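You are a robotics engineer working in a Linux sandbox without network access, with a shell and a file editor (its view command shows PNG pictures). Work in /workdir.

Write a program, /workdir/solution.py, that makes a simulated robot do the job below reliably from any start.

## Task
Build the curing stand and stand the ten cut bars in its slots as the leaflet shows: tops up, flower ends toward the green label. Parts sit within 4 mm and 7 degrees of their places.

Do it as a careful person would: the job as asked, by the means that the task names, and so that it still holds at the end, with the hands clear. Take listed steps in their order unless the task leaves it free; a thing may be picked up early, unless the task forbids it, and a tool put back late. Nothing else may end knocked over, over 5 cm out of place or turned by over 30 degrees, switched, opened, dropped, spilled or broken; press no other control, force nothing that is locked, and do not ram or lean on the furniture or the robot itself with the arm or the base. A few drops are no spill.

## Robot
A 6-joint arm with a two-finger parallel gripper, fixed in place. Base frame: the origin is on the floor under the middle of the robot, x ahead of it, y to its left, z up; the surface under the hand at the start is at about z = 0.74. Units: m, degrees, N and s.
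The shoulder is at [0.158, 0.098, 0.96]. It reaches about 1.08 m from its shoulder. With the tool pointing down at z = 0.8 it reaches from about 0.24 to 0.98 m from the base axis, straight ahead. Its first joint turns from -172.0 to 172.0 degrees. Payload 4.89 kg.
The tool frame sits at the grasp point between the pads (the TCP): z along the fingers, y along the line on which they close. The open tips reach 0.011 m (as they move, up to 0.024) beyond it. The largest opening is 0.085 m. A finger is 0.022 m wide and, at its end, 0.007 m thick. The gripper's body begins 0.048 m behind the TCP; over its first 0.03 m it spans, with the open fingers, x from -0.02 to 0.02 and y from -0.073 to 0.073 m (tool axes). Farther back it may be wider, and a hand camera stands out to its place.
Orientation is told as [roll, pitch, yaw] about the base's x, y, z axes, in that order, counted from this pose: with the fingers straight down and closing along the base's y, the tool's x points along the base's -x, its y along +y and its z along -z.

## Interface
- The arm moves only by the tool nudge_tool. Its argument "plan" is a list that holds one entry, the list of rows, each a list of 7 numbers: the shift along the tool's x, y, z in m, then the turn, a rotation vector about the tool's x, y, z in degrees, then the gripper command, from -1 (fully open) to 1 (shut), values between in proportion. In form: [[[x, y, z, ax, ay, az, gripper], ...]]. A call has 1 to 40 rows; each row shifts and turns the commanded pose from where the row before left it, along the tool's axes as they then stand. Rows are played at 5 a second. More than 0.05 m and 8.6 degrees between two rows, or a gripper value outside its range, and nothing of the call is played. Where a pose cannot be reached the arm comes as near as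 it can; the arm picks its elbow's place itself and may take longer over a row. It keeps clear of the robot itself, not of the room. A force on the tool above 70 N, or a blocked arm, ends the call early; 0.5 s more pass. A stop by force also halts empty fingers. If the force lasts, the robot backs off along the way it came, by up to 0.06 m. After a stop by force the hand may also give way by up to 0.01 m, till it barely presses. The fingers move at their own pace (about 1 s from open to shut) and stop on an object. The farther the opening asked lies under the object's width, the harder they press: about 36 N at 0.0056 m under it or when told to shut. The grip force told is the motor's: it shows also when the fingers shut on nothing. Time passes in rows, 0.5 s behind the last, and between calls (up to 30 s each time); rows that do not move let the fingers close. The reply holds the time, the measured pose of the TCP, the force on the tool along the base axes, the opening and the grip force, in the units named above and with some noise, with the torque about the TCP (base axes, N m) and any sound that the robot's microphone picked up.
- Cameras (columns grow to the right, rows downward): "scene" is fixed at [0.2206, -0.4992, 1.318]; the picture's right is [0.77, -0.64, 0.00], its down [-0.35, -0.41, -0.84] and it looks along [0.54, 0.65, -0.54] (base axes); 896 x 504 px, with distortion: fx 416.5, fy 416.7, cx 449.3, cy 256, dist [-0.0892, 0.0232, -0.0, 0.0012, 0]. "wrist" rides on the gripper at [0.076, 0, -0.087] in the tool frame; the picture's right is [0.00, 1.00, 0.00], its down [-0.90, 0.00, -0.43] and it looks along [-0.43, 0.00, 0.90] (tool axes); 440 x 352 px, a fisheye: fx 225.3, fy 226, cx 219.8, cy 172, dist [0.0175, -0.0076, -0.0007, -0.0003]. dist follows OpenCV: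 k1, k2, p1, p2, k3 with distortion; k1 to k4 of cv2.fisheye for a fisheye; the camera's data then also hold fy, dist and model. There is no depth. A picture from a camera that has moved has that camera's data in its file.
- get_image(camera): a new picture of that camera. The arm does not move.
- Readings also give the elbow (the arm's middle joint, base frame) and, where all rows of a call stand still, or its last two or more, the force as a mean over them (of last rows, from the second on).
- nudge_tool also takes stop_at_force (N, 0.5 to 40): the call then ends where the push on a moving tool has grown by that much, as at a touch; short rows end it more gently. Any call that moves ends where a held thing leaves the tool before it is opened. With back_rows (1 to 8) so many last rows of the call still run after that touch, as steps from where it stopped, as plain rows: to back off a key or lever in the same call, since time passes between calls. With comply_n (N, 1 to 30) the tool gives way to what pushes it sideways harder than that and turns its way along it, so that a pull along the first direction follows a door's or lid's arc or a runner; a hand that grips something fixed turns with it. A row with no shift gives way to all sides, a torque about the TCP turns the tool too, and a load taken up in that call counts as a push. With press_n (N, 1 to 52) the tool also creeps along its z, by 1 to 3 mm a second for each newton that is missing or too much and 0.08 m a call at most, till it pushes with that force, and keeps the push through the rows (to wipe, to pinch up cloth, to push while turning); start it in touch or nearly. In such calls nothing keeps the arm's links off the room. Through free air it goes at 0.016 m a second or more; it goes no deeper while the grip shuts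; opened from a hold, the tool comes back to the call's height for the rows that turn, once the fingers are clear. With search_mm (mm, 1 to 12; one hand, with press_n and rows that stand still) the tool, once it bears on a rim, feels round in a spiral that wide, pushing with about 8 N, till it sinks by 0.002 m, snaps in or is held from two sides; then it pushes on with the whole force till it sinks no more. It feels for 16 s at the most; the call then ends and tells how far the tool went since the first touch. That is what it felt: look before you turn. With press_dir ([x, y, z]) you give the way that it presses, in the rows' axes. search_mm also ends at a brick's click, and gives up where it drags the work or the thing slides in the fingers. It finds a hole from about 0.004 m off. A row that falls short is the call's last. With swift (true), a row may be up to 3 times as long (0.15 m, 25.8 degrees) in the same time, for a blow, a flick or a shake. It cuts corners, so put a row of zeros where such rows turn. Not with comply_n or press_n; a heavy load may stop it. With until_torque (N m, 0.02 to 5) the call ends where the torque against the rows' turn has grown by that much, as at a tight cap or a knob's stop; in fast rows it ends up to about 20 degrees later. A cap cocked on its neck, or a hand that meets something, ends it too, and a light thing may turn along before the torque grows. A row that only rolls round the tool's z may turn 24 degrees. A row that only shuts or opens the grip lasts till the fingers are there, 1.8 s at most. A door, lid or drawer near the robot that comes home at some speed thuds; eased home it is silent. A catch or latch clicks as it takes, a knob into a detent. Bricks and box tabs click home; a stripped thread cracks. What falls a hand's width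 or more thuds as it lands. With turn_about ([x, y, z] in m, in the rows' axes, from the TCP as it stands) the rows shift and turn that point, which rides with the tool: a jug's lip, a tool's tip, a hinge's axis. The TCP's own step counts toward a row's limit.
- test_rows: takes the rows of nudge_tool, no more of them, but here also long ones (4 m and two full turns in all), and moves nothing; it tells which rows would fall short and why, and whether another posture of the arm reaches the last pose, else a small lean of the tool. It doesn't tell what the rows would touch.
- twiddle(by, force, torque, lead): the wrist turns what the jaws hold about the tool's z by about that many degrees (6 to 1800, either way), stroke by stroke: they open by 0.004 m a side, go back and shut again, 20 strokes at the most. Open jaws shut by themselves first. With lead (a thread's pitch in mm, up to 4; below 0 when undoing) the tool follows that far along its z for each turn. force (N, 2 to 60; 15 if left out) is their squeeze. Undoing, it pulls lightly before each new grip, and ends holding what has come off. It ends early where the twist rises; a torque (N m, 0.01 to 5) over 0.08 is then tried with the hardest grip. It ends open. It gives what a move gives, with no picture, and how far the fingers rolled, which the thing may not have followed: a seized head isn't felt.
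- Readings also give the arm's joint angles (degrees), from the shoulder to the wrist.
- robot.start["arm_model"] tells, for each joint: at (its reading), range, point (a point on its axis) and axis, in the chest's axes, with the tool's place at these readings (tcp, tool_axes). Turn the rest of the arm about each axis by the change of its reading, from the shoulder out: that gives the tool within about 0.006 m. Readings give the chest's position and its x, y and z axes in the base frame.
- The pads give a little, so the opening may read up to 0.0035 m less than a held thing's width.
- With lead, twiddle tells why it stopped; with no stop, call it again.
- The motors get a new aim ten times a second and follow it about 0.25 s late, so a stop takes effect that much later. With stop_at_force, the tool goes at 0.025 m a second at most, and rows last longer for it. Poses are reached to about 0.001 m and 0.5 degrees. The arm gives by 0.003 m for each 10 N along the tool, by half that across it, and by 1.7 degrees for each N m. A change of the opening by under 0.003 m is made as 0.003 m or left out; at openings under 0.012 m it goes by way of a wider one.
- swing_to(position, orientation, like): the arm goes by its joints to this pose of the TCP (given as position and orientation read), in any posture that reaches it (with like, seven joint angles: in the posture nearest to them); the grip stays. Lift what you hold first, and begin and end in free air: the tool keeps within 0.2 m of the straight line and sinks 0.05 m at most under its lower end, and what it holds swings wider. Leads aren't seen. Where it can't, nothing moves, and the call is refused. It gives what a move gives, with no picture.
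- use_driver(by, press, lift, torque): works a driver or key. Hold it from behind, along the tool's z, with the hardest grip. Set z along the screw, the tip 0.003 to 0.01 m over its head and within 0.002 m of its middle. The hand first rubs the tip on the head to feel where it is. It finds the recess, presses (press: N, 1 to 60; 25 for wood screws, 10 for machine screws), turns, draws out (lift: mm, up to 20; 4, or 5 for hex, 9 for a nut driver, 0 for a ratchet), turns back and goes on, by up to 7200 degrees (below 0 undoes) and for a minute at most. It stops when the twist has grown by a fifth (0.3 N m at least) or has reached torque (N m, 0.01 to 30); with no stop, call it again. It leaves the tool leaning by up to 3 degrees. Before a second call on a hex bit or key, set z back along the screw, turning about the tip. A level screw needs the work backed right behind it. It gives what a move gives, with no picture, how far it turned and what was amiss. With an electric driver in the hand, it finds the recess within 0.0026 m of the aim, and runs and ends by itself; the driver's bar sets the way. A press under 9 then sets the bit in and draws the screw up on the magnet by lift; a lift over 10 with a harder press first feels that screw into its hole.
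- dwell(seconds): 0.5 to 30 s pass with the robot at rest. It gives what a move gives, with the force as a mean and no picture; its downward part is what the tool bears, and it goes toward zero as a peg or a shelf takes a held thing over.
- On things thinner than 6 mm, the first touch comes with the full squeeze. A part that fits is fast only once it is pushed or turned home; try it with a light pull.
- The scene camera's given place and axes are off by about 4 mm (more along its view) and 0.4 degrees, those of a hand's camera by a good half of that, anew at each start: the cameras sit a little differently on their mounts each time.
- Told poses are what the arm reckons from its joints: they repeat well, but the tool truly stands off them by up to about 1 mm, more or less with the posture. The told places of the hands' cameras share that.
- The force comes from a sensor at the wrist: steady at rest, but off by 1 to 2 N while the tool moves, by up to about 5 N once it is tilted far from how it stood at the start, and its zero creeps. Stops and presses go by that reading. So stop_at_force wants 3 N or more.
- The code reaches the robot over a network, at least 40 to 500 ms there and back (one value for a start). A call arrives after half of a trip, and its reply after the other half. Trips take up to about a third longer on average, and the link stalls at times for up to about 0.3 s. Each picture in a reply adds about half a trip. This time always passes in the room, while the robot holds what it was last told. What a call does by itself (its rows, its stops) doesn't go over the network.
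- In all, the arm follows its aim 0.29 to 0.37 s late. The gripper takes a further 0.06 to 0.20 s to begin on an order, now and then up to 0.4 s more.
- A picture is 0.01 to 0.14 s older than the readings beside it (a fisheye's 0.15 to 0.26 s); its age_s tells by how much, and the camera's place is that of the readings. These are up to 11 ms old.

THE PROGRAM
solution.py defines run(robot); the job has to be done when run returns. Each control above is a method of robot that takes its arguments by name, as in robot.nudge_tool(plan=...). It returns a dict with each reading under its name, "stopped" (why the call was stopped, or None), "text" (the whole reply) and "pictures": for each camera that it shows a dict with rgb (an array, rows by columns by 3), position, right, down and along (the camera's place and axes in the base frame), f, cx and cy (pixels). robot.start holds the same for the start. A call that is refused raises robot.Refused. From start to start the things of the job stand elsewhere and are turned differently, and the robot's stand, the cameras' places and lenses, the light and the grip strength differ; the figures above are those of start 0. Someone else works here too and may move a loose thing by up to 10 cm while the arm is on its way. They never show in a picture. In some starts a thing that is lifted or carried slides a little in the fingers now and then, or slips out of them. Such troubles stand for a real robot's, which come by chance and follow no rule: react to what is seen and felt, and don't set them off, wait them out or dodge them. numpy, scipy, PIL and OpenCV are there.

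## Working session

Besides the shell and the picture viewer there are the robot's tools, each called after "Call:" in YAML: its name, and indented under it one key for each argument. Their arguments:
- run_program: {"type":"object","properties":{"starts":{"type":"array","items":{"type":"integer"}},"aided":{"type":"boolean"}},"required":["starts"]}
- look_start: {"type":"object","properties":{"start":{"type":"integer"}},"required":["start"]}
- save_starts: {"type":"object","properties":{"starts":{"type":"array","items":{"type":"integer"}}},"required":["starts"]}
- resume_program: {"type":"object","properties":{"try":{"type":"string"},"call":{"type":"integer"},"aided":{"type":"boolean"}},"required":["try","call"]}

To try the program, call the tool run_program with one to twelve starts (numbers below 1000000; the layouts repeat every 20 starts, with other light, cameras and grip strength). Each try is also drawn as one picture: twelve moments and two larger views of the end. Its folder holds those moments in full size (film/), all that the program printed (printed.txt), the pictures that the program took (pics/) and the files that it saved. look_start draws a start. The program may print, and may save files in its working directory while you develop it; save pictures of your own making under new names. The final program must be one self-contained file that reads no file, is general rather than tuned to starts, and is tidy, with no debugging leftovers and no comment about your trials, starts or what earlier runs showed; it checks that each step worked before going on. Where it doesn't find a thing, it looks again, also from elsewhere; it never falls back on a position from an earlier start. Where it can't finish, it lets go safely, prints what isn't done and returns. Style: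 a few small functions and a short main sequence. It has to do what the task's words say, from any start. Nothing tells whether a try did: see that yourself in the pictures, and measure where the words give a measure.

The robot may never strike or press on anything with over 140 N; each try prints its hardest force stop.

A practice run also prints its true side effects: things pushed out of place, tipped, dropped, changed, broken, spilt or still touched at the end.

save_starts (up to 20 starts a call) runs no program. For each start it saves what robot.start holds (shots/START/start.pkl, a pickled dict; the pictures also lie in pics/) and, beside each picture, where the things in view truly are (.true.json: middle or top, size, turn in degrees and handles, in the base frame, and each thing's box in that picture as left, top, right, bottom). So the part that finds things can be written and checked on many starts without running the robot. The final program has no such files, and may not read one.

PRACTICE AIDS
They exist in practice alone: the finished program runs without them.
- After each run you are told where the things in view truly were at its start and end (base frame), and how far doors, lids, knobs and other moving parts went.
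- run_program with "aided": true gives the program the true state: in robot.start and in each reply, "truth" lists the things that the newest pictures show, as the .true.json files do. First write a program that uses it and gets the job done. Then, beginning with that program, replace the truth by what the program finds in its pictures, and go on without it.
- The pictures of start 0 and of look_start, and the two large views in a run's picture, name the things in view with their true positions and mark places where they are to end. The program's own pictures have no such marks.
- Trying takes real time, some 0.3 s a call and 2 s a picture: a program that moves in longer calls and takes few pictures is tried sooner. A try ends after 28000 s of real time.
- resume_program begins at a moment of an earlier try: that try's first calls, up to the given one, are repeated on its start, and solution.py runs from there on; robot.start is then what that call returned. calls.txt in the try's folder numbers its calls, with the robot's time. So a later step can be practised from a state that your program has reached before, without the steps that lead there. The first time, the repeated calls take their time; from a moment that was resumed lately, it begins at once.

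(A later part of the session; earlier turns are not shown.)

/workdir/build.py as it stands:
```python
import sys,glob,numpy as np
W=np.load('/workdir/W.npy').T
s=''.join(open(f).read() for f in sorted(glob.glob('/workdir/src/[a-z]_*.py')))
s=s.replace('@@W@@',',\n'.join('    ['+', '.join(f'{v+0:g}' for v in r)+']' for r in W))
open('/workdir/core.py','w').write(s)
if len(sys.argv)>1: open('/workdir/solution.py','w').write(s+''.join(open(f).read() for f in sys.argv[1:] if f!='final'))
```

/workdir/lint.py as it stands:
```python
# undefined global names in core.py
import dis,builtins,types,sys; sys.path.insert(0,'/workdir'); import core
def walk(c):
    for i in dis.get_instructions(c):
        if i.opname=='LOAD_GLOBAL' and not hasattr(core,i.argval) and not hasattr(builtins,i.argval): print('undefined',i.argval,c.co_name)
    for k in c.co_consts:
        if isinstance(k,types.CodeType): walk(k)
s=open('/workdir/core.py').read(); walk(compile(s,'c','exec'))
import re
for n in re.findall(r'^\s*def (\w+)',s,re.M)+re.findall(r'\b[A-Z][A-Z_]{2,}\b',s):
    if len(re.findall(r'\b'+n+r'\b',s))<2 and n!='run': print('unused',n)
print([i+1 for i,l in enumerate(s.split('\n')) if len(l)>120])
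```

```bash
cd /workdir && cat src/e_main.py
```

```text
# ---------------------------------------------------------------- the workplace

TABLE_MIDDLE = (0.7, 0)
LOOKOUTS = ((0.6, -0.3, 0), (0.72, -0.36, 80), (0.72, -0.04, 80), (0.58, 0, 0), (0.6, 0.32, 0), (0.72, 0.35, -80))


def is_at(thing, goal):
    offset = inverse(goal) @ thing.pose
    if thing.kind is POST:
        return np.linalg.norm(offset[:3, 3]) < 0.006 and abs(offset[2, 2]) > 0.993
    if thing.kind is DECK:
        return np.linalg.norm(offset[:3, 3]) < 0.005 and min(abs(offset[0, 0]), offset[2, 2]) > 0.999
    return np.linalg.norm(offset[:3, 3]) < 0.005 and offset[0, 0] > 0.993 and offset[2, 2] > 0.98


def near(thing, spot, reach=0.19):
    return thing.pose is not None and np.linalg.norm(thing.pose[:2, 3] - spot[:2]) < reach


def shift(things, plate, pose):
    """Move things along with a plate that is now seen at this pose."""
    change = pose @ inverse(plate.pose)
    for thing in things:
        thing.pose = change @ thing.pose


def label_contrast(pose, views):
    """How much greener the middle of the base's -x side is than its ends, weighted by how well it is seen."""
    side, contrast = mesh(-0.056, np.linspace(-0.135, 0.135, 55), 0.009), 0
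    for view in views:
        pixels, worth, distance = view.locate(np.float32(carry(inverse(view.camera) @ pose, side)))
        weights = worth * max(-0.056 - (inverse(pose) @ view.camera)[0, 3], 0) / distance ** 3 + 1e-9
        redness = cv2.remap(colour_features(view.rgb), pixels[None], None, cv2.INTER_LINEAR)[0, :, 0]
        contrast += weights * (redness - np.average(redness, weights=weights)) @ (np.abs(side[:, 1]) > 0.08)
    return contrast


def read_table(views, things):
    """Walls to keep the arm off the room on both sides of the table, and points well inside its bare mat."""
    xs, ys = np.linspace(0.25, 0.95, 71), np.linspace(-0.85, 0.85, 171)
    grid = mesh(xs, ys, TABLE).reshape(len(xs), len(ys), 3)
    covered = clearance(grid[:, :, None] + 0.01 * Z, 0, things) < 0.009
    mat = cv2.medianBlur(np.uint8(covered | (sum(view.vote(grid, MAT) for view in views) > 0.5)), 3)
    along, across = np.cumsum(mat.mean(1) - 0.3), np.cumsum(mat.mean(0) - 0.3)
    front, right, left = xs[along.argmin()], ys[across.argmin()], ys[across.argmax()]
    walls = [Thing(WALL, frame((x, y, TABLE))) for x, y in ((front - 0.4, left + 0.3), (front + 0.35, right - 0.33))]
    spots = grid[::2, ::2][cv2.erode(mat, np.ones((11, 11)))[::2, ::2] > 0]
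    return walls, spots[np.hypot(spots[:, 0], spots[:, 1]) < 0.82]


class Bench:
    """The arm, and what is known of the things on the table."""

    def __init__(self, robot):
        self.robot, self.arm, self.lens = robot, Arm(robot), Lens(robot.start["pictures"]["wrist"])
        self.things = [Thing(kind) for kind in [BASE, DECK, LEAFLET] + [BOARD] * 2 + [POST] * 4 + [BAR] * 10]
        self.base, self.deck, self.leaflet = self.things[:3]
        self.spots, self.walls, self.roofed = None, [], []

    def known(self, *but):
        return [thing for thing in self.things + self.walls if thing.pose is not None and thing not in but]

    def missing(self, kind=None):
        return [thing for thing in self.things if thing.pose is None and kind in (thing.kind, None)]

    def steps(self):
        """The leaflet's steps in their order: what goes where."""
        level = top = raised(self.base.pose, DECK_HEIGHT)
        if self.deck.pose is not None and is_at(self.deck, level):
            top = min(self.deck.pose @ turn("z", [0, 180]), key=lambda pose: apart(pose, level)[1])
        return [("lower bars", BAR, self.base.pose @ frame(SLOTS + (BASE_PLATE + 0.038) * Z)),
                ("posts", POST, self.base.pose @ frame(HOLES + (BASE_PLATE + POST_SHAFT / 2) * Z)),
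                ("upper deck", DECK, level[None]),
                ("upper bars", BAR, top @ frame(SLOTS + (DECK_PLATE + 0.038) * Z))]

    def sitting(self, kind, goal):
        return [thing for thing in self.known() if thing.kind is kind and is_at(thing, goal)]

    def seated(self):
        steps = self.steps() if self.base.pose is not None else []
        return [thing for _, kind, goals in steps for goal in goals for thing in self.sitting(kind, goal)]

    def open_steps(self):
        if self.base.pose is None:
            raise Trouble("the stand's base is not in sight")
        steps = [(name, kind, [goal for goal in goals if not self.sitting(kind, goal)])
                 for name, kind, goals in self.steps()]
        return [step for step in steps if step[2]]

    def travel(self, goal, held=None, grasp=None):
        load = cargo(held.kind, grasp, self.arm.aim) if held else None
        way = route(self.arm.aim, goal, round(self.arm.width, 3) if held else self.arm.opening, self.known(held), load)
        if way is None:
            raise Trouble("there is no clear way")
        self.arm.move(*way, step=0.025 if held else 0.04)

    def look(self):
        picture = self.robot.get_image(camera="wrist")["pictures"]["wrist"]
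        return View(self.lens, picture, self.arm.pose, min(self.arm.width, WIDEST))

    def look_from(self, stations):
        """One view from each station, taken at the first of its poses that the hand can get to."""
        if apart(stations[-1][0], self.arm.pose) < apart(stations[0][0], self.arm.pose):
            stations = stations[::-1]
        views = []
        for poses in stations:
            for pose in poses[room(poses, WIDEST, self.known(), spare=0.008) > 0.015][:1]:
                if route(self.arm.aim, pose, self.arm.opening, self.known()):
                    self.travel(pose)
                    self.arm.grip(WIDEST)
                    views.append(self.look())
        if len(views) < 2:
            raise Trouble("the hand can't get to where it would see")
        return views

    def overview(self, swing=0):
        """Views of the whole table from high above."""
        above = frame(mesh([0, -0.04, -0.08, -0.12], 0, TABLE + 0.34))
        return self.look_from([above @ frame((x, y, 0)) @ turn("z", yaw + swing) @ DOWN for x, y, yaw in LOOKOUTS])

    def orbit(self, spot, swing=0):
        """Close views of a spot from four sides."""
        level = self.deck.pose[2, 3] if near(self.deck, spot, 0.24) else TABLE
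        facing = frame((*spot[:2], level + 0.03)) @ turn("z", np.degrees(np.arctan2(spot[1], spot[0])) - 12 + swing)
        poses = np.array([frame((0.04 - height * np.tan(np.radians(lean + 20)), 0, height)) @ turn("y", -lean) @ DOWN
                          for lean in (12, 0, -12, -24) for height in (0.17, 0.22, 0.28)])
        centres = facing @ frame(np.outer([0, -0.04, -0.08, -0.14, -0.21, -0.28], X))[:, None]
        return self.look_from([(centres @ turn("z", yaw) @ poses).reshape(-1, 4, 4) for yaw in (-100, -10, 70, 150)])

    def focus(self, views, thing):
        focus(views, thing.kind, self.known(thing))

    def refit(self, thing, views):
        """Fit a thing to the views, and forget its place unless they show it there."""
        others = self.known(thing)
        if thing.kind.edges is not None:
            tilted, match = Thing(thing.kind, thing.pose), align([thing], views)
            if thing.pose[2, 3] > TABLE + 0.001 and (better := align([tilted], views, FREE)) > match + 0.1:
                thing.pose, match = tilted.pose, better
            there = match > 0.4
        else:
            solids = [] if thing.kind is BOARD else others
            pose = fit(thing.kind, thing.pose, views, thing.kind.freedom, 0.001, others=solids)
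            if thing.kind is POST:
                axis = carry(pose, np.outer(np.linspace(-0.5, 0.5, 21), POST_SHAFT * Z))
                underside = axis - 0.008 * np.hypot(*pose[:2, 2]) * Z
                pose = raised(pose, -min(clearance(underside, 0, others), 0.004))
            agreement, _, witnesses = judge(thing.kind, pose, views)
            if thing in self.seated() and agreement < judge(thing.kind, thing.pose, views)[0] + 0.025:
                pose, witnesses = thing.pose, 2
            thing.pose = pose
            there = agreement > 0.15 and witnesses >= 2 and clearance(carry(pose, thing.kind.shell), 0, others) < 0.012
        if not there:
            thing.pose = None
        return there

    def find(self, thing, views, spot, reach, freedom):
        self.focus(views, thing)
        thing.pose = search(thing.kind, views, self.known(thing), spot, reach, freedom)
        return thing.pose is not None

    def find_missing(self, views, spot, *searches):
        for kind, freedom in searches:
            for thing in self.missing(kind):
                if not (self.find(thing, views, spot, 0.17, freedom) and self.refit(thing, views)):
                    break

    def check(self, views, spot):
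        """Check on what should be near a spot, and find what is missing."""
        for thing in self.known(*self.roofed)[::-1]:
            if near(thing, spot) and thing.kind not in (LEAFLET, WALL):
                self.focus(views, thing)
                if judge(thing.kind, thing.pose, views)[1] > 0.8:
                    self.refit(thing, views)
        self.find_missing(views, spot, (BASE, LEVEL), (BOARD, LEVEL), (DECK, LEVEL), (BAR, FREE), (POST, FREE))

    def follow_stand(self, views):
        """Move the stand, with all that sits in it, to where its top plate matches best."""
        def trial(pose):
            shift(stand, self.base, pose)
            self.focus(views, plate)
            seen = Thing(plate.kind, plate.pose)
            return align([seen], views), seen.pose

        stand, was = [self.base] + self.seated(), self.base.pose
        plate, others = self.deck if self.deck in stand else self.base, self.known(*stand)
        top = [thing for thing in stand if thing.pose[2, 3] >= plate.pose[2, 3]]
        skin = np.concatenate([moved_skin([inverse(was) @ thing.pose], thing.kind.skin) for thing in top])
        whole = Kind("stand", BASE.boxes, skin[skin[:, 5] > 1e-6], WOOD)
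        trials = [(0.55, plate.pose), trial(was)]
        for reach in (0.24, 0.18):
            if trials[-1][0] < 0.8:
                focus(views, whole, others)
                if (pose := search(whole, views, others, was[:3, 3], reach, LEVEL)) is not None:
                    trials.append(trial(pose))
        shift(stand, plate, max(trials, key=lambda found: found[0])[1])

    def check_row(self, views, seats):
        """Read a row of slots anew if it is in disorder, and keep the reading that the views support best."""
        bars = [t for t in self.known() if t.kind is BAR and apart(t.pose, seats)[0].min() < 0.04]
        if self.missing(BAR) or set(bars) - set(self.seated()):
            others, free = self.known(*bars), bars + self.missing(BAR)
            rows = [bars, fit_row(seats, views, others), fit_row(seats[::-1], views, others)]
            rows = [row for row in rows if len(bars) <= len(row) <= len(free)]
            for bar, seen in zip(free, max(rows, key=lambda row: support(row, views, others))):
                bar.pose = seen.pose

    def survey(self, spot, swing=0, afresh=False):
        """Look round a spot and bring what is known of it up to date; afresh, the loose parts are found anew."""
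        views = self.orbit(spot, swing)
        for thing in self.known(*self.seated()):
            if afresh and thing.kind in (BAR, POST) and near(thing, spot, 0.14):
                thing.pose = None
        self.find_missing(views, spot, (DECK, LEVEL), (DECK, FREE))
        if near(self.base, spot):
            self.follow_stand(views)
        if self.deck.pose is not None:
            seated = self.seated()
            self.roofed = [t for t in seated + [self.base] if self.deck in seated and t.pose[2, 3] < TABLE + 0.1]
        self.check(views, spot)
        if near(self.base, spot):
            self.check_row(views, self.steps()[-1 if self.roofed else 0][2])
        self.check(views, spot)

    def take_stock(self, places, swing=0, afresh=False):
        """Survey the places, then wherever the overview hints at a missing thing."""
        for pose in places:
            if pose is not None:
                self.survey(pose[:3, 3], swing, afresh)
        views, fruitless = self.missing() and self.overview(swing), 0
        while self.missing() and fruitless < 3:
            wanted = self.missing()
            hint = Thing(wanted[fruitless % len(wanted)].kind)
            if self.find(hint, views, TABLE_MIDDLE, 0.6, hint.kind.freedom):
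                with contextlib.suppress(Trouble):
                    self.survey(hint.pose[:3, 3], swing - 25 * fruitless)
            fruitless += len(self.missing()) >= len(wanted)

    def calibrate(self, views):
        """Tell the base from the deck by its height, and its front by the label; fit the camera's mount to both."""
        for poses in itertools.permutations([self.base.pose, self.deck.pose]):
            self.lens.mount, self.base.pose, self.deck.pose = np.eye(4), *poses
            focus(views, BASE, [])
            if align([self.base, self.deck], views, calibrate=True) > 0.75:
                self.focus(views, self.base)
                self.base.pose = max(self.base.pose @ turn("z", [0, 180]), key=lambda pose: label_contrast(pose, views))
                return
        raise Trouble("the plates do not match their models")

    def first_look(self, swing=0):
        """Find the large things and the table's edges, calibrate, and find the rest."""
        views = self.overview(swing)
        self.lens.mount, self.lens.tint = np.eye(4), mat_tint([view.rgb for view in views])
        for thing in self.known():
            thing.pose = None
        for thing in self.things[:5]:
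            area = (self.base.pose[:3, 3] + 0.3 * X, 0.35) if thing.kind is LEAFLET else (TABLE_MIDDLE, 0.55)
            if not self.find(thing, views, *area, LEVEL):
                raise Trouble(f"the {thing.kind.name} is not in sight")
        focus(views, None, self.known())
        self.walls, spots = read_table(views, self.known())
        views += self.orbit((self.base.pose + self.deck.pose)[:3, 3] / 2, swing)
        self.calibrate(views)
        self.focus(views, self.leaflet)
        self.leaflet.pose = fit(LEAFLET, self.leaflet.pose, views, LEVEL, step=0.007)
        if judge(LEAFLET, self.leaflet.pose, views)[0] < 0.3:
            raise Trouble("the leaflet does not match its model")
        self.spots = spots
        self.take_stock(sorted((board.pose for board in self.things[3:5]), key=lambda pose: -pose[1, 3]))


# ---------------------------------------------------------------- choosing the next move

WAITING = {BAR: [np.eye(4), turn("y", [90, -90]), turn("x", [90, -90])], POST: [turn("y", 90)], DECK: [np.eye(4)]}


def rest_places(bench, thing, rests):
    """Roomy places nearby where a part can wait, lying in one of these ways with its top toward the robot."""
    on_board = mesh(np.linspace(-0.07, 0.02, 5), np.linspace(-0.09, 0.09, 9), BOARD_PLATE)
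    others, radius = bench.known(thing), 0.07 + 0.01 * thing.waits
    spots = np.concatenate([bench.spots] + [carry(board.pose, on_board) for board in others if board.kind is BOARD])
    crowding = (np.minimum(clearance(spots[:, None] + radius * Z, radius, others), 0)
                + 5 * np.minimum(clearance(spots[:, None] + mesh(*[(-0.04, 0, 0.04)] * 2, 0.005), 0.005, others), 0))
    order = np.argsort(np.linalg.norm(spots - thing.pose[:3, 3], axis=1) - 12 * crowding)
    poses = (turn("z", range(0, 360, 15))[:, None] @ rests).reshape(-1, 4, 4)
    poses[:, 2, 3] = -carry(poses, thing.kind.shell)[..., 2].min(1)
    for spot in spots[order[[0, 3, 10, 25, 50, 89]]]:
        yield frame(spot) @ poses[poses[:, :3, 2] @ unit(spot * (1, 1, 0)) < 0.01]


def gap(thing, other):
    return box_distance(carry(inverse(other.pose) @ thing.pose, thing.kind.shell), other.kind.boxes).min()


def astray(bench, thing):
    """Whether a loose part got away or lies over a plate."""
    plates = inverse([plate.pose for plate in bench.known() if plate.kind in (BASE, DECK)])
    footprints = np.abs(carry(plates @ thing.pose, thing.kind.shell))
    return thing.fallen or thing.kind is not DECK and (footprints < (0.055, 0.14, 1)).all(-1).any()


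def candidates(bench, kind):
    """The parts worth moving: one that has gone astray or else the next one due, then those around it."""
    def order(thing):
        x, y, _ = (inverse(bench.base.pose) @ thing.pose)[:3, 3]
        return (0, abs(thing.pose[2, 2])) if astray(bench, thing) else (1, np.hypot(x, y) + 0.4 * (y > 0.2))

    seated = bench.seated()
    movable = [t for t in bench.known(*bench.roofed) if t.kind in (BAR, POST) or t.kind is DECK and t not in seated]
    loose = sorted((t for t in movable if t not in seated and (t.kind is kind or astray(bench, t))), key=order)
    blockers = [t for t in movable if loose and t not in loose and t.waits < 2 and gap(loose[0], t) < 0.06]
    return loose[:1] + sorted(loose[1:] + blockers, key=lambda thing: gap(loose[0], thing))


def destinations(bench, thing, goals):
    """Sets of places to try for a part, each with its plate: the goals first, then places to wait."""
    def order(goal):
        return abs(goal[1, 3] - thing.pose[1, 3]) - goal[0, 3]

    for goal in sorted(goals, key=order, reverse=thing.kind is BAR):
        yield goal[None], bench.deck if goal[2, 3] > TABLE + 0.13 else bench.base
    for rests in WAITING[thing.kind] if thing.waits < 6 else ():
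        for places in rest_places(bench, thing, rests):
            yield places, None


def plan_transfer(bench, thing, goals, variety):
    """The first plan for a part that has clear routes, and the plate on which it ends; or None."""
    others = bench.known(thing)
    for ends, plate in destinations(bench, thing, goals):
        strays = bench.known(thing, plate, bench.base, *bench.seated()) if plate else others
        ends = ends[clearance(carry(raised(ends, 0.006), thing.kind.shell), 0.004, strays) > 0]
        for plan in plans(thing, ends, others, variety) if len(ends) else ():
            start, end = plan.start @ plan.grasp, raised(plan.goal @ plan.grasp, POISE)
            load, opening = cargo(thing.kind, plan.grasp, start), min(bench.arm.opening, plan.grip.opening)
            if (route(start, end, plan.grip.width, others, load)
                    and route(bench.arm.aim, backed(start, HOVER), opening, bench.known())):
                return plan, plate
    return None


def plan_shove(bench, post):
    """Tool poses that push a lying post by one end toward the open, with the back of a finger; or None."""
    others, leans, strokes = bench.known(post), turn("zxy", [0, 180], [0, 20, -20], [0, 15, -15]), []
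    for end, side, slant in itertools.product((1, -1), (1, -1), (0.6, 0.3, 0.15, 0)):
        tip, ahead = carry(post.pose, 0.064 * end * Z)[0], unit(-end * post.pose[:3, 2] * (1, 1, 0))
        aside = side * np.cross(Z, ahead)
        points = tip + 0.007 * aside - 0.002 * Z + [-0.021 * ahead, -0.006 * ahead, 0.05 * (ahead + slant * aside)]
        hands = frame(axes=np.c_[np.cross(ahead, Z), ahead, Z]) @ leans @ DOWN
        gain = 2 * slant + 150 * clearance((tip + 0.17 * ahead + 0.025 * Z)[None], 0.03, others)
        strokes += [(frame(points) @ hand @ frame(-tip_reach(NEARLY_SHUT) * Z), gain) for hand in hands]
    ways, gains = map(np.array, zip(*strokes))
    costs = strain(ways, NEARLY_SHUT, NEARLY_SHUT, others, (HOVER / 2, HOVER)).max(1) - gains
    return ways[costs.argmin()] if np.isfinite(costs.min()) else None


# ---------------------------------------------------------------- handling

NUDGES = sorted(0.0025 * mesh(range(-3, 4), range(-2, 3), 0), key=lambda step: np.hypot(step[0], 1.6 * step[1]))[:19]


def pick(bench, thing, plan):
    """Check that a part is still there, take it, and give the tool's pose in the part's frame."""
    arm, name = bench.arm, thing.kind.name
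    arm.grip(min(arm.opening, plan.grip.opening))
    bench.travel(backed(plan.start @ plan.grasp, HOVER))
    arm.grip(plan.grip.opening)
    views, seen = [bench.look()], Thing(thing.kind, plan.start)
    bench.focus(views, thing)
    if thing.kind is DECK:
        there = align([seen], views) > 0.5
    else:
        seen.pose = fit(thing.kind, plan.start, views, FREE, 0.01)
        there = judge(thing.kind, seen.pose, views)[0] > 0.1
    if not there or apart(seen.pose, plan.start)[0] > 0.004:
        raise Trouble(f"the {name} is not where it was")
    pose = (seen.pose if thing.kind is DECK else plan.start) @ plan.grasp
    if arm.move(pose, step=0.005, touch=6) and arm.pose[2, 3] > pose[2, 3] + 0.003:
        raise Trouble(f"the fingers met something on the way to the {name}")
    reached = (plan.grasp @ inverse(pose) @ arm.pose)[:3, 3]
    arm.grip(0)
    if not -0.005 < arm.width - plan.grip.width < 0.003:
        raise Trouble(f"the fingers did not close on the {name}")
    return frame(reached * (1 - np.abs(plan.grasp[:3, 1])), plan.grasp[:3, :3])


def aim_again(bench, thing, goal, grasp, before, plate):
    """Look whether the part has slid in the fingers or the plate has moved; give the goal and grasp as they now are."""
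    view, closing = bench.look(), np.abs(grasp[:3, 1])
    hand = inverse(view.camera) @ bench.arm.pose
    thing.pose = view.camera @ track(thing.kind, hand @ inverse(grasp), before, view, np.r_[1 - closing, closing])
    if thing.kind is POST:
        bench.focus([view], thing)
        thing.pose = bench.arm.pose @ inverse(grasp)
        slid, turned = (fit(POST, thing.pose, [view], np.array([0, 0, 1, 0, free, 0]), 0.002) for free in (0, 1))
        thing.pose = turned if apart(turned, thing.pose)[1] > 8 else slid
    if plate and thing.kind is not DECK:
        bench.focus([view], plate)
        seen, place_on_plate = Thing(plate.kind, plate.pose), inverse(plate.pose) @ goal
        match = align([seen], [view])
        if match < 0.28:
            raise Trouble(f"the {plate.kind.name} is not where it was")
        if match > 0.8:
            shift(bench.seated() + [bench.base], plate, seen.pose)
            goal = plate.pose @ place_on_plate
    return goal, inverse(thing.pose) @ bench.arm.pose


def lower(arm, thing, goal, grasp, nudges):
    """Lower the held part, with each nudge in turn, till it rests at its full depth. Tenons get a second push."""
    for nudge in nudges:
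        seat = goal @ frame(nudge) @ grasp
        arm.move(raised(seat, 0.021), step=0.01)
        for _ in range(1 if thing.kind is BAR else 2):
            arm.move(raised(seat, -0.008), step=0.0025, touch=5)
            if arm.pose[2, 3] < seat[2, 3] + (0.004 if thing.kind is DECK else 0.006):
                thing.pose = goal
                return
    raise Trouble(f"the {thing.kind.name} does not go down")


def place(bench, thing, plan, grasp, plate):
    """Carry the held part to its goal and seat it; put it back if that fails."""
    before = bench.look()
    try:
        bench.travel(raised(plan.goal @ grasp, POISE), thing, grasp)
        goal, held = aim_again(bench, thing, plan.goal, grasp, before, plate)
        lower(bench.arm, thing, goal, held, NUDGES if plate else NUDGES[:1])
    except Trouble:
        if bench.arm.holding():
            bench.travel(raised(plan.start @ grasp, POISE), thing, grasp)
            stood_in_hole = thing.kind is POST and plan.start[2, 2] > 0.99
            start, held = aim_again(bench, thing, plan.start, grasp, before, None)
            lower(bench.arm, thing, start, held, NUDGES[:9 if stood_in_hole else 1])
        raise


def let_go(arm, opening):
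    arm.grip(opening)
    ways = frame(np.outer([0.055, 0.04, 0.02, 0], Z)) @ arm.aim
    arm.move(ways[np.argmax(posture(ways, 0.004)[0])], step=0.015)


def transfer(bench, thing, plan, plate):
    """Pick and place a part. If that fails, leave it resting on something and forget where it is."""
    arm = bench.arm
    try:
        place(bench, thing, plan, pick(bench, thing, plan), plate)
    except Trouble:
        thing.pose, thing.fallen = None, True
        if arm.holding():
            with contextlib.suppress(Trouble):
                arm.move(raised(arm.aim, TABLE - arm.aim[2, 3]), step=0.003, touch=4)
        let_go(arm, max(plan.grip.opening, round(min(arm.width + 0.004, WIDEST), 3)))
        raise
    thing.waits, thing.fallen = thing.waits + (not plate), False
    let_go(arm, release_opening(plan.grip))


def shove(bench, post, way):
    post.waits += 1
    bench.arm.grip(NEARLY_SHUT)
    bench.travel(raised(way[0], HOVER))
    bench.arm.move(*way, step=0.002, touch=5)
    post.pose = None
    let_go(bench.arm, NEARLY_SHUT)
    bench.take_stock(way[-1:])


def advance(bench, setbacks):
    """Make the next move toward the first open step. Inspect the stand after each step and each stray part."""
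    _, kind, goals = bench.open_steps()[0]
    for thing in candidates(bench, kind):
        due = thing.kind is kind and thing not in bench.seated()
        if found := plan_transfer(bench, thing, goals if due else [], 0.3 * setbacks):
            rescued = astray(bench, thing)
            transfer(bench, thing, *found)
            if rescued or len(goals) == 1 and thing in bench.seated():
                bench.take_stock([bench.base.pose])
            return
        lying = thing.kind is POST and abs(thing.pose[2, 2]) < 0.5
        if lying and thing.waits < 4 and (way := plan_shove(bench, thing)) is not None:
            shove(bench, thing, way)
            return
    raise Trouble(f"no {kind.name} can be taken")


def run(robot):
    bench, setbacks, undone = Bench(robot), 0, ["everything"]
    for _ in range(60):
        try:
            if bench.spots is None:
                bench.first_look(-10 * setbacks)
            elif setbacks:
                bench.take_stock([bench.arm.pose, bench.base.pose], 10 - 10 * setbacks, afresh=setbacks in (3, 5))
            undone = [f"{name} ({len(goals)} missing)" for name, _, goals in bench.open_steps()]
            if not undone:
                break
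            advance(bench, setbacks)
            setbacks = 0
        except Trouble as trouble:
            print(f"Looking again: {trouble}")
            setbacks += 1
            if setbacks == 6:
                break
    print("Not done: " + ", ".join(undone) if undone else "The stand is built and holds all ten bars.")
```

```bash
cd /workdir && python3 build.py tail.py chaos3.py && ./py lint.py; ls runs | tail -8; cat odd.sh
```

```text
unused TCP
unused INTER_CUBIC
[]
031_start1029
031_start1030
031_start1031
031_start1032
032_start1
032_start13
032_start18
032_start7
#!/bin/bash
# only the unusual lines of the summary
/workdir/py /workdir/sm.py $1 | sed 's/<FOUND/<F/g; s/!\([0-9]*\) test drop//; s/DROP at/D/' | grep -E '==|<|!|\*|dz.*dz|dz-?[4-9]|dz1[0-9]| (78|74|67) .* w[67]' | grep -vE '^[0-9]+ deck 78 [^<]*dz-?[0-2]\.[0-9]$' | cut -c1-${2:-190}
```

Call:
run_program:
  starts: [1,7,13,18]
  aided: true

```text
start 1: the program ran to its end; ended at 783 s after 370 calls; force stops 0; side effects: none; picture: runs/033_start1/film.png
truly, at the start (base frame, m): curing stand base middle [0.684, -0.043, 0.756], turned -91.0 degrees; upper deck middle [0.536, -0.037, 0.753], turned -91.0 degrees; cut soap bar middle [0.591, 0.375, 0.788], turned -97.0 degrees; cut soap bar middle [0.585, 0.326, 0.788], turned -97.0 degrees; cut soap bar middle [0.579, 0.276, 0.788], turned -97.0 degrees; cut soap bar middle [0.573, 0.226, 0.788], turned -97.0 degrees; cut soap bar middle [0.567, 0.177, 0.788], turned -97.0 degrees; stand post middle [0.692, 0.303, 0.815], turned -97.0 degrees; stand post middle [0.682, 0.223, 0.815], turned -97.0 degrees; cut soap bar middle [0.604, -0.242, 0.788], turned -96.0 degrees; cut soap bar middle [0.598, -0.291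, 0.788], turned -96.0 degrees; cut soap bar middle [0.593, -0.341, 0.788], turned -96.0 degrees; cut soap bar middle [0.587, -0.391, 0.788], turned -96.0 degrees; cut soap bar middle [0.581, -0.44, 0.788], turned -96.0 degrees; stand post middle [0.705, -0.313, 0.815], turned -96.0 degrees; stand post middle [0.696, -0.393, 0.815], turned -96.0 degrees
truly, at the end (base frame, m): curing stand base middle [0.684, -0.043, 0.756], turned -91.0 degrees; upper deck middle [0.684, -0.044, 0.871], turned -91.0 degrees; cut soap bar middle [0.686, 0.046, 0.908], turned -91.0 degrees; cut soap bar middle [0.684, 0.001, 0.908], turned -91.0 degrees; cut soap bar middle [0.683, -0.045, 0.908], turned -91.0 degrees; cut soap bar middle [0.683, -0.09, 0.908], turned -91.0 degrees; cut soap bar middle [0.683, -0.134, 0.908], turned -91.0 degrees; stand post middle [0.645, 0.085, 0.808], turned -159.0 degrees; stand post middle [0.729, 0.084, 0.808], turned -72.0 degrees; cut soap bar middle [0.686, 0.046, 0.796], turned -91.0 degrees; cut soap bar middle [0.684, 0.001, 0.796], turned -91.0 degrees; cut soap bar middle [0.685, -0.044, 0.796], turned -91.0 degrees; cut soap bar middle [0.683, -0.089, 0.796], turned -91.0 degrees; cut soap bar middle [0.683, -0.134, 0.796], turned -91.0 degrees; stand post middle [0.724, -0.172, 0.808], turned -105.0 degrees; stand post middle [0.64, -0.171, 0.808], turned -113.0 degrees
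MOVED bar 4 [  8 -51   0] 9
Looking again: the bar is not where it was
MOVED base 6 [-6 20  0] -3
Looking again: the base is not where it was
MOVED deck 9 [-43   3   0] -7
Looking again: the deck is not where it was
MOVED bar 12 [ 39 -80   0] 1
Looking again: the bar is not where it was
The stand is built and holds all ten bars.

start 7: the program ran to its end; ended at 974 s after 378 calls; force stops 0; side effects: none; picture: runs/033_start7/film.png
truly, at the start (base frame, m): curing stand base middle [0.678, -0.045, 0.756], turned -91.0 degrees; upper deck middle [0.524, -0.039, 0.753], turned -90.0 degrees; cut soap bar middle [0.601, 0.378, 0.788], turned -101.0 degrees; cut soap bar middle [0.591, 0.329, 0.788], turned -101.0 degrees; cut soap bar middle [0.582, 0.28, 0.788], turned -101.0 degrees; cut soap bar middle [0.572, 0.231, 0.788], turned -101.0 degrees; cut soap bar middle [0.563, 0.182, 0.788], turned -101.0 degrees; stand post middle [0.696, 0.299, 0.815], turned -101.0 degrees; stand post middle [0.68, 0.22, 0.815], turned -101.0 degrees; cut soap bar middle [0.627, -0.246, 0.788], turned -96.0 degrees; cut soap bar middle [0.623, -0.296, 0.788], turned -96.0 degrees; cut soap bar middle [0.618, -0.346, 0.788], turned -96.0 degrees; cut soap bar middle [0.613, -0.396, 0.788], turned -96.0 degrees; cut soap bar middle [0.608, -0.445, 0.788], turned -96.0 degrees; stand post middle [0.729, -0.316, 0.815], turned -96.0 degrees; stand post middle [0.722, -0.396, 0.815], turned -96.0 degrees
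truly, at the end (base frame, m): curing stand base middle [0.679, -0.045, 0.756], turned -91.0 degrees; upper deck middle [0.678, -0.045, 0.871], turned -91.0 degrees; cut soap bar middle [0.679, 0.045, 0.908], turned -91.0 degrees; cut soap bar middle [0.679, 0.0, 0.908], turned -91.0 degrees; cut soap bar middle [0.679, -0.045, 0.908], turned -91.0 degrees; cut soap bar middle [0.678, -0.091, 0.908], turned -91.0 degrees; cut soap bar middle [0.677, -0.135, 0.908], turned -91.0 degrees; stand post middle [0.639, 0.084, 0.808], turned -157.0 degrees; stand post middle [0.723, 0.082, 0.808], turned -72.0 degrees; cut soap bar middle [0.681, 0.045, 0.796], turned -91.0 degrees; cut soap bar middle [0.679, 0.0, 0.796], turned -91.0 degrees; cut soap bar middle [0.679, -0.046, 0.796], turned -90.0 degrees; cut soap bar middle [0.679, -0.091, 0.796], turned -91.0 degrees; cut soap bar middle [0.677, -0.136, 0.796], turned -91.0 degrees; stand post middle [0.718, -0.174, 0.808], turned -107.0 degrees; stand post middle [0.635, -0.173, 0.808], turned -99.0 degrees
MOVED bar 4 [  2 -24   0] 5
Looking again: the bar is not where it was
MOVED base 6 [-15  16   0] -9
Looking again: the base is not where it was
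MOVED deck 9 [ 20 -10   0] 2
Looking again: the deck is not where it was
MOVED base 12 [-86 -10   0] 1
Looking again: the deck is not where it was
The stand is built and holds all ten bars.

start 13: the program ran to its end; ended at 993 s after 470 calls; force stops 0; side effects: none; picture: runs/033_start13/film.png
truly, at the start (base frame, m): curing stand base middle [0.705, 0.015, 0.756], turned -90.0 degrees; upper deck middle [0.542, 0.016, 0.753], turned -86.0 degrees; cut soap bar middle [0.579, 0.416, 0.788], turned -65.0 degrees; cut soap bar middle [0.601, 0.37, 0.788], turned -65.0 degrees; cut soap bar middle [0.622, 0.325, 0.788], turned -65.0 degrees; cut soap bar middle [0.643, 0.28, 0.788], turned -65.0 degrees; cut soap bar middle [0.664, 0.234, 0.788], turned -65.0 degrees; stand post middle [0.703, 0.407, 0.815], turned -65.0 degrees; stand post middle [0.737, 0.335, 0.815], turned -65.0 degrees; cut soap bar middle [0.63, -0.196, 0.788], turned -103.0 degrees; cut soap bar middle [0.619, -0.245, 0.788], turned -103.0 degrees; cut soap bar middle [0.608, -0.294, 0.788], turned -103.0 degrees; cut soap bar middle [0.597, -0.343, 0.788], turned -103.0 degrees; cut soap bar middle [0.586, -0.391, 0.788], turned -103.0 degrees; stand post middle [0.722, -0.278, 0.815], turned -103.0 degrees; stand post middle [0.704, -0.357, 0.815], turned -103.0 degrees
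truly, at the end (base frame, m): curing stand base middle [0.704, 0.016, 0.756], turned -90.0 degrees; upper deck middle [0.704, 0.017, 0.871], turned -90.0 degrees; cut soap bar middle [0.704, 0.107, 0.908], turned -91.0 degrees; cut soap bar middle [0.703, 0.062, 0.908], turned -90.0 degrees; cut soap bar middle [0.703, 0.017, 0.908], turned -90.0 degrees; cut soap bar middle [0.703, -0.028, 0.908], turned -90.0 degrees; cut soap bar middle [0.703, -0.074, 0.908], turned -90.0 degrees; stand post middle [0.662, 0.144, 0.808], turned -134.0 degrees; stand post middle [0.746, 0.144, 0.808], turned -42.0 degrees; cut soap bar middle [0.703, 0.107, 0.796], turned -90.0 degrees; cut soap bar middle [0.703, 0.062, 0.796], turned -90.0 degrees; cut soap bar middle [0.703, 0.017, 0.796], turned -90.0 degrees; cut soap bar middle [0.705, -0.03, 0.796], turned -90.0 degrees; cut soap bar middle [0.703, -0.073, 0.796], turned -90.0 degrees; stand post middle [0.746, -0.112, 0.808], turned -113.0 degrees; stand post middle [0.662, -0.111, 0.808], turned -122.0 degrees
MOVED base 2 [ 28 -21   0] -7
Looking again: the base is not where it was
MOVED bar 4 [-24 -21   0] 6
Looking again: the bar is not where it was
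MOVED deck 9 [-73  57   0] -1
Looking again: the deck is not where it was
MOVED base 10 [64 30  0] 1
Looking again: the deck is not where it was
Looking again: the bar does not go down
The stand is built and holds all ten bars.

start 18: the program ran to its end; ended at 814 s after 359 calls; force stops 0; side effects: none; picture: runs/033_start18/film.png
truly, at the start (base frame, m): curing stand base middle [0.755, -0.085, 0.756], turned -90.0 degrees; upper deck middle [0.59, -0.085, 0.753], turned -90.0 degrees; cut soap bar middle [0.678, 0.32, 0.788], turned -98.0 degrees; cut soap bar middle [0.671, 0.27, 0.788], turned -98.0 degrees; cut soap bar middle [0.665, 0.221, 0.788], turned -98.0 degrees; cut soap bar middle [0.658, 0.171, 0.788], turned -98.0 degrees; cut soap bar middle [0.651, 0.122, 0.788], turned -98.0 degrees; stand post middle [0.777, 0.246, 0.815], turned -98.0 degrees; stand post middle [0.766, 0.167, 0.815], turned -98.0 degrees; cut soap bar middle [0.675, -0.287, 0.788], turned -100.0 degrees; cut soap bar middle [0.667, -0.336, 0.788], turned -100.0 degrees; cut soap bar middle [0.658, -0.385, 0.788], turned -100.0 degrees; cut soap bar middle [0.65, -0.435, 0.788], turned -100.0 degrees; cut soap bar middle [0.642, -0.484, 0.788], turned -100.0 degrees; stand post middle [0.772, -0.364, 0.815], turned -100.0 degrees; stand post middle [0.758, -0.443, 0.815], turned -100.0 degrees
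truly, at the end (base frame, m): curing stand base middle [0.755, -0.085, 0.756], turned -90.0 degrees; upper deck middle [0.756, -0.085, 0.871], turned -90.0 degrees; cut soap bar middle [0.756, 0.006, 0.908], turned -90.0 degrees; cut soap bar middle [0.755, -0.039, 0.908], turned -89.0 degrees; cut soap bar middle [0.755, -0.084, 0.908], turned -90.0 degrees; cut soap bar middle [0.756, -0.129, 0.908], turned -90.0 degrees; cut soap bar middle [0.755, -0.174, 0.908], turned -90.0 degrees; stand post middle [0.714, 0.043, 0.808], turned -152.0 degrees; stand post middle [0.797, 0.044, 0.808], turned -57.0 degrees; cut soap bar middle [0.755, 0.006, 0.796], turned -90.0 degrees; cut soap bar middle [0.755, -0.039, 0.796], turned -90.0 degrees; cut soap bar middle [0.754, -0.085, 0.796], turned -90.0 degrees; cut soap bar middle [0.755, -0.13, 0.796], turned -90.0 degrees; cut soap bar middle [0.755, -0.174, 0.796], turned -90.0 degrees; stand post middle [0.798, -0.213, 0.808], turned -110.0 degrees; stand post middle [0.714, -0.213, 0.808], turned -114.0 degrees
MOVED base 2 [ 49 -17   0] -7
Looking again: the base is not where it was
MOVED bar 4 [-14  38   0] 7
Looking again: the bar is not where it was
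MOVED deck 9 [ 25 -13   0] 5
Looking again: the deck is not where it was
MOVED bar 14 [ 20 -28   0] 7
Looking again: the bar is not where it was
The stand is built and holds all ten bars.
```

```bash
cd /workdir && grep -n "MOVED base 10" runs/033_start13/log.txt; awk '/MOVED base 10/{f=1} f' runs/033_start13/log.txt | cut -c1-170 | head -90
```

```text
251:[290 606] PRINT MOVED base 10 [64 30  0] 1
[290 606] PRINT MOVED base 10 [64 30  0] 1
[290 606] choose 0s ('bar(662 235 789) e(-1.8 0.2 0.7) tilt 90', 0.04, '+65/-11', '-25/-12', [0.77, -0.042, 0.908], 'deck')
[293 615]   judge bar(662 235 789) e(-2.0 0.3 0.7) tilt 90 1 [0.91 1.   1.  ]
[295 619] picked w 24.8 f 20
[298 626]   track 1.4s [0. 0. 0.] [-0. -0. -0.] was (1.3 0.4 0.9) tilt 0/0.4 dyaw 0.1 now (1.3 0.4 0.9) tilt 0/0.4 dyaw 0.1
[298 626]   align 0.14 1 deck(768 44 871) e(63.3 27.1 0.0) tilt 0/0.0 dyaw 1.5
[300 633]   track 1.6s [ 0. -0.  0.] [-0. -0. -0.] was (-0.9 -0.1 0.7) tilt 90 now (-0.9 -0.1 0.7) tilt 90
[300 633]   aim (-0.9 -0.1 0.7) tilt 90 
[302 640]   touch True dz 0.1 [-0.1, 2.0, -1.2] [0.0, -0.16, -0.22]
[305 644] PRINT Looking again: the deck is not where it was
[314 660] FOUND bar(661 237 789) e(-2.1 0.3 0.9) tilt 90
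[314 660] survey [0.641 0.226] 4s missing [] 
      board(651 339 740) 
      post(723 175 808) e(-23.6 31.0 0.0) tilt 0 
      post(807 177 808) e(60.4 32.7 -0.0) tilt 0 
      bar(641 281 790) e(-2.1 0.8 1.6) tilt 90 
      bar(599 371 789) e(-1.5 1.3 1.5) tilt 90 
      bar(661 237 789) e(-2.1 0.4 1.4) tilt 90 
      bar(620 326 789) e(-2.2 1.1 1.2) tilt 90 
      bar(766 94 797) e(62.7 -12.8 1.3) tilt 0/1.8 dyaw 1.8 
      bar(765 138 797) e(61.6 31.3 0.7) tilt 0/1.5 dyaw 0.3
[322 677]   align 0.06 4 deck(769 47 871) e(64.5 30.3 0.0) tilt 0/0.0 dyaw 2.2
[322 677]   align 0.84 4 deck(704 18 871) e(-1.3 0.5 0.0) tilt 0/0.0 dyaw -0.3
[322 677]   align 0.84 4 deck(704 18 871) e(-1.3 0.6 -0.0) tilt 0/0.0 dyaw -0.3
[322 677]   align 0.83 4 deck(704 18 871) e(-1.3 0.6 -0.1) tilt 0/0.0 dyaw -0.3
[322 677]   align 0.84 4 deck(704 18 871) e(-1.3 0.6 -0.0) tilt 0/0.0 dyaw -0.3
[322 677]   align 0.84 4 deck(704 18 871) e(-1.3 0.6 -0.1) tilt 0/0.0 dyaw -0.3
[322 677] survey [0.768 0.048] 2s missing [] 
      base(704 17 756) e(-0.2 1.4 -0.0) tilt 0/0.0 dyaw -0.3 
      deck(704 18 871) e(-1.3 0.6 -0.0) tilt 0/0.0 dyaw -0.3 
      leaflet(886 36 740) 
      post(662 146 808) e(-0.5 1.6 -0.0) tilt 0 
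      post(746 145 808) e(-0.5 1.2 -0.0) tilt 0 
      post(745 -111 808) e(-0.9 1.2 -0.0) tilt 0 
      bar(703 18 798) e(-0.4 0.7 1.5) tilt 0/2.1 dyaw -1.0 
      bar(705 -28 797) e(-1.4 2.4 1.2) tilt 0/4.1 dyaw -0.2 
      bar(703 64 797) e(-0.3 1.8 1.3) tilt 0/1.8 dyaw 0.3 
      bar(702 -71 797) e(-1.1 1.8 1.1) tilt 0/1.5 dyaw -0.7 
      bar(703 108 797) e(-0.2 0.9 0.7) tilt 0/1.5 dyaw -1.2
[322 677] choose 0s ('bar(661 237 789) e(-2.1 0.4 1.4) tilt 90', 0.04, '+45/-18', '-45/-10', [0.703, -0.072, 0.908], 'deck')
[325 685]   judge bar(661 238 789) e(-2.1 0.6 1.0) tilt 90 1 [0.88 1.   1.  ]
[327 690] picked w 24.8 f 20
[330 696]   track 1.7s [ 0. -0.  0.] [-0. -0.  0.] was (3.6 0.5 2.3) tilt 5/0.2 dyaw -0.5 now (3.6 0.5 2.3) tilt 5/0.2 dyaw -0.5
[330 696]   align 0.74 1 deck(705 18 871) e(-0.5 1.1 -0.0) tilt 0/0.0 dyaw -0.4
[330 696]   aim (3.6 0.5 2.3) tilt 5 
[332 702]   touch True dz 12.9 [0.0, -1.4, 0.7] [0.12, -0.21, -0.17]
[334 705]   touch True dz 11.4 [0.1, -0.8, 1.5] [0.06, -0.27, -0.13]
[336 708]   touch True dz 9.0 [-0.3, -0.5, 0.5] [0.03, -0.22, -0.07]
[338 712]   touch True dz 9.4 [-0.1, -0.6, 2.7] [0.08, -0.28, -0.16]
[340 716]   touch True dz 9.2 [-0.1, -1.4, 2.9] [0.0, -0.22, -0.1]
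[342 719]   touch True dz 9.4 [0.2, -0.8, 2.3] [0.09, -0.19, -0.17]
[344 723]   touch True dz 9.4 [0.4, -1.3, 3.2] [-0.02, -0.14, -0.08]
[346 727]   touch True dz 8.8 [-0.1, -0.9, 2.7] [0.06, -0.22, -0.12]
[348 730]   touch True dz 8.9 [-0.2, -1.9, 2.8] [0.09, -0.24, -0.17]
[350 734]   touch True dz 9.6 [0.2, -1.0, 1.5] [0.07, -0.25, -0.13]
[352 737]   touch True dz 8.7 [-0.3, -1.2, 1.9] [0.09, -0.24, -0.15]
[354 741]   touch True dz 9.5 [0.3, -1.0, 2.5] [0.14, -0.17, -0.19]
[356 744]   touch True dz 9.6 [0.3, -1.8, 3.0] [0.04, -0.15, -0.14]
[358 748]   touch True dz 9.1 [-0.1, -0.6, 2.3] [0.11, -0.32, -0.15]
[360 752]   touch True dz 8.6 [0.0, -1.2, 1.3] [0.05, -0.28, -0.12]
[362 755]   touch True dz 9.7 [0.2, -1.4, 1.0] [0.11, -0.23, -0.16]
[364 759]   touch True dz 8.5 [-0.2, -0.8, 0.9] [0.06, -0.26, -0.12]
[366 763]   touch True dz 8.5 [0.2, -0.2, 2.6] [0.12, -0.2, -0.12]
[368 766]   touch True dz 8.7 [-0.1, -1.6, 2.7] [0.08, -0.27, -0.14]
[370 773]   track 1.9s [-3.6  0.  -1.3] [ 0. 10. -0.] was (-1.2 -0.1 5.2) tilt 78 now (-0.0 0.5 1.7) tilt 78
[370 773]   aim (-1.2 -0.1 5.2) tilt 78 > (-0.0 0.5 1.7) r10.0
[372 780]   touch True dz -0.4 [0.8, 2.2, 0.0] [-0.07, -0.04, -0.21]
[375 784] PRINT Looking again: the bar does not go down
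[384 801] FOUND bar(659 237 789) e(-1.7 0.2 0.9) tilt 90
[384 801] survey [0.633 0.224] 5s missing [] 
      board(651 339 740) 
      post(662 146 808) e(0.5 1.6 -0.0) tilt 0 
      post(746 145 808) e(-0.5 1.2 -0.0) tilt 0 
      bar(641 281 789) e(-1.9 0.5 1.4) tilt 90 
      bar(599 371 789) e(-1.3 1.1 1.4) tilt 90 
      bar(659 237 789) e(-1.7 0.3 1.0) tilt 90 
      bar(620 326 789) e(-2.3 1.3 1.5) tilt 90 
      bar(703 64 797) e(-0.3 1.8 1.3) tilt 0/1.8 dyaw 0.3 
      bar(703 108 797) e(-0.2 0.9 0.7) tilt 0/1.5 dyaw -1.2
[392 823]   align 0.74 4 deck(704 17 871) e(-1.2 0.4 -0.0) tilt 0/0.0 dyaw -0.2
[392 823]   align 0.75 4 deck(704 17 871) e(-1.4 0.4 0.0) tilt 0/0.0 dyaw -0.2
[392 823]   align 0.76 4 deck(704 17 871) e(-1.3 0.4 -0.0) tilt 0/0.0 dyaw -0.2
[392 823]   align 0.74 4 deck(704 17 871) e(-1.2 0.4 -0.0) tilt 0/0.0 dyaw -0.2
[392 823]   align 0.75 4 deck(704 17 871) e(-1.2 0.3 -0.5) tilt 0/0.7 dyaw -0.1
[392 823]   align 0.75 4 deck(704 17 871) e(-1.2 0.4 -0.0) tilt 0/0.0 dyaw -0.2
[392 823]   align 0.76 4 deck(704 17 871) e(-1.2 0.3 -0.4) tilt 0/0.6 dyaw -0.2
[392 823] survey [0.704 0.017] 3s missing [] 
      base(704 17 756) e(-0.2 1.3 -0.0) tilt 0/0.0 dyaw -0.2 
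      deck(704 17 871) e(-1.2 0.4 -0.0) tilt 0/0.0 dyaw -0.2 
      leaflet(886 36 740) 
```

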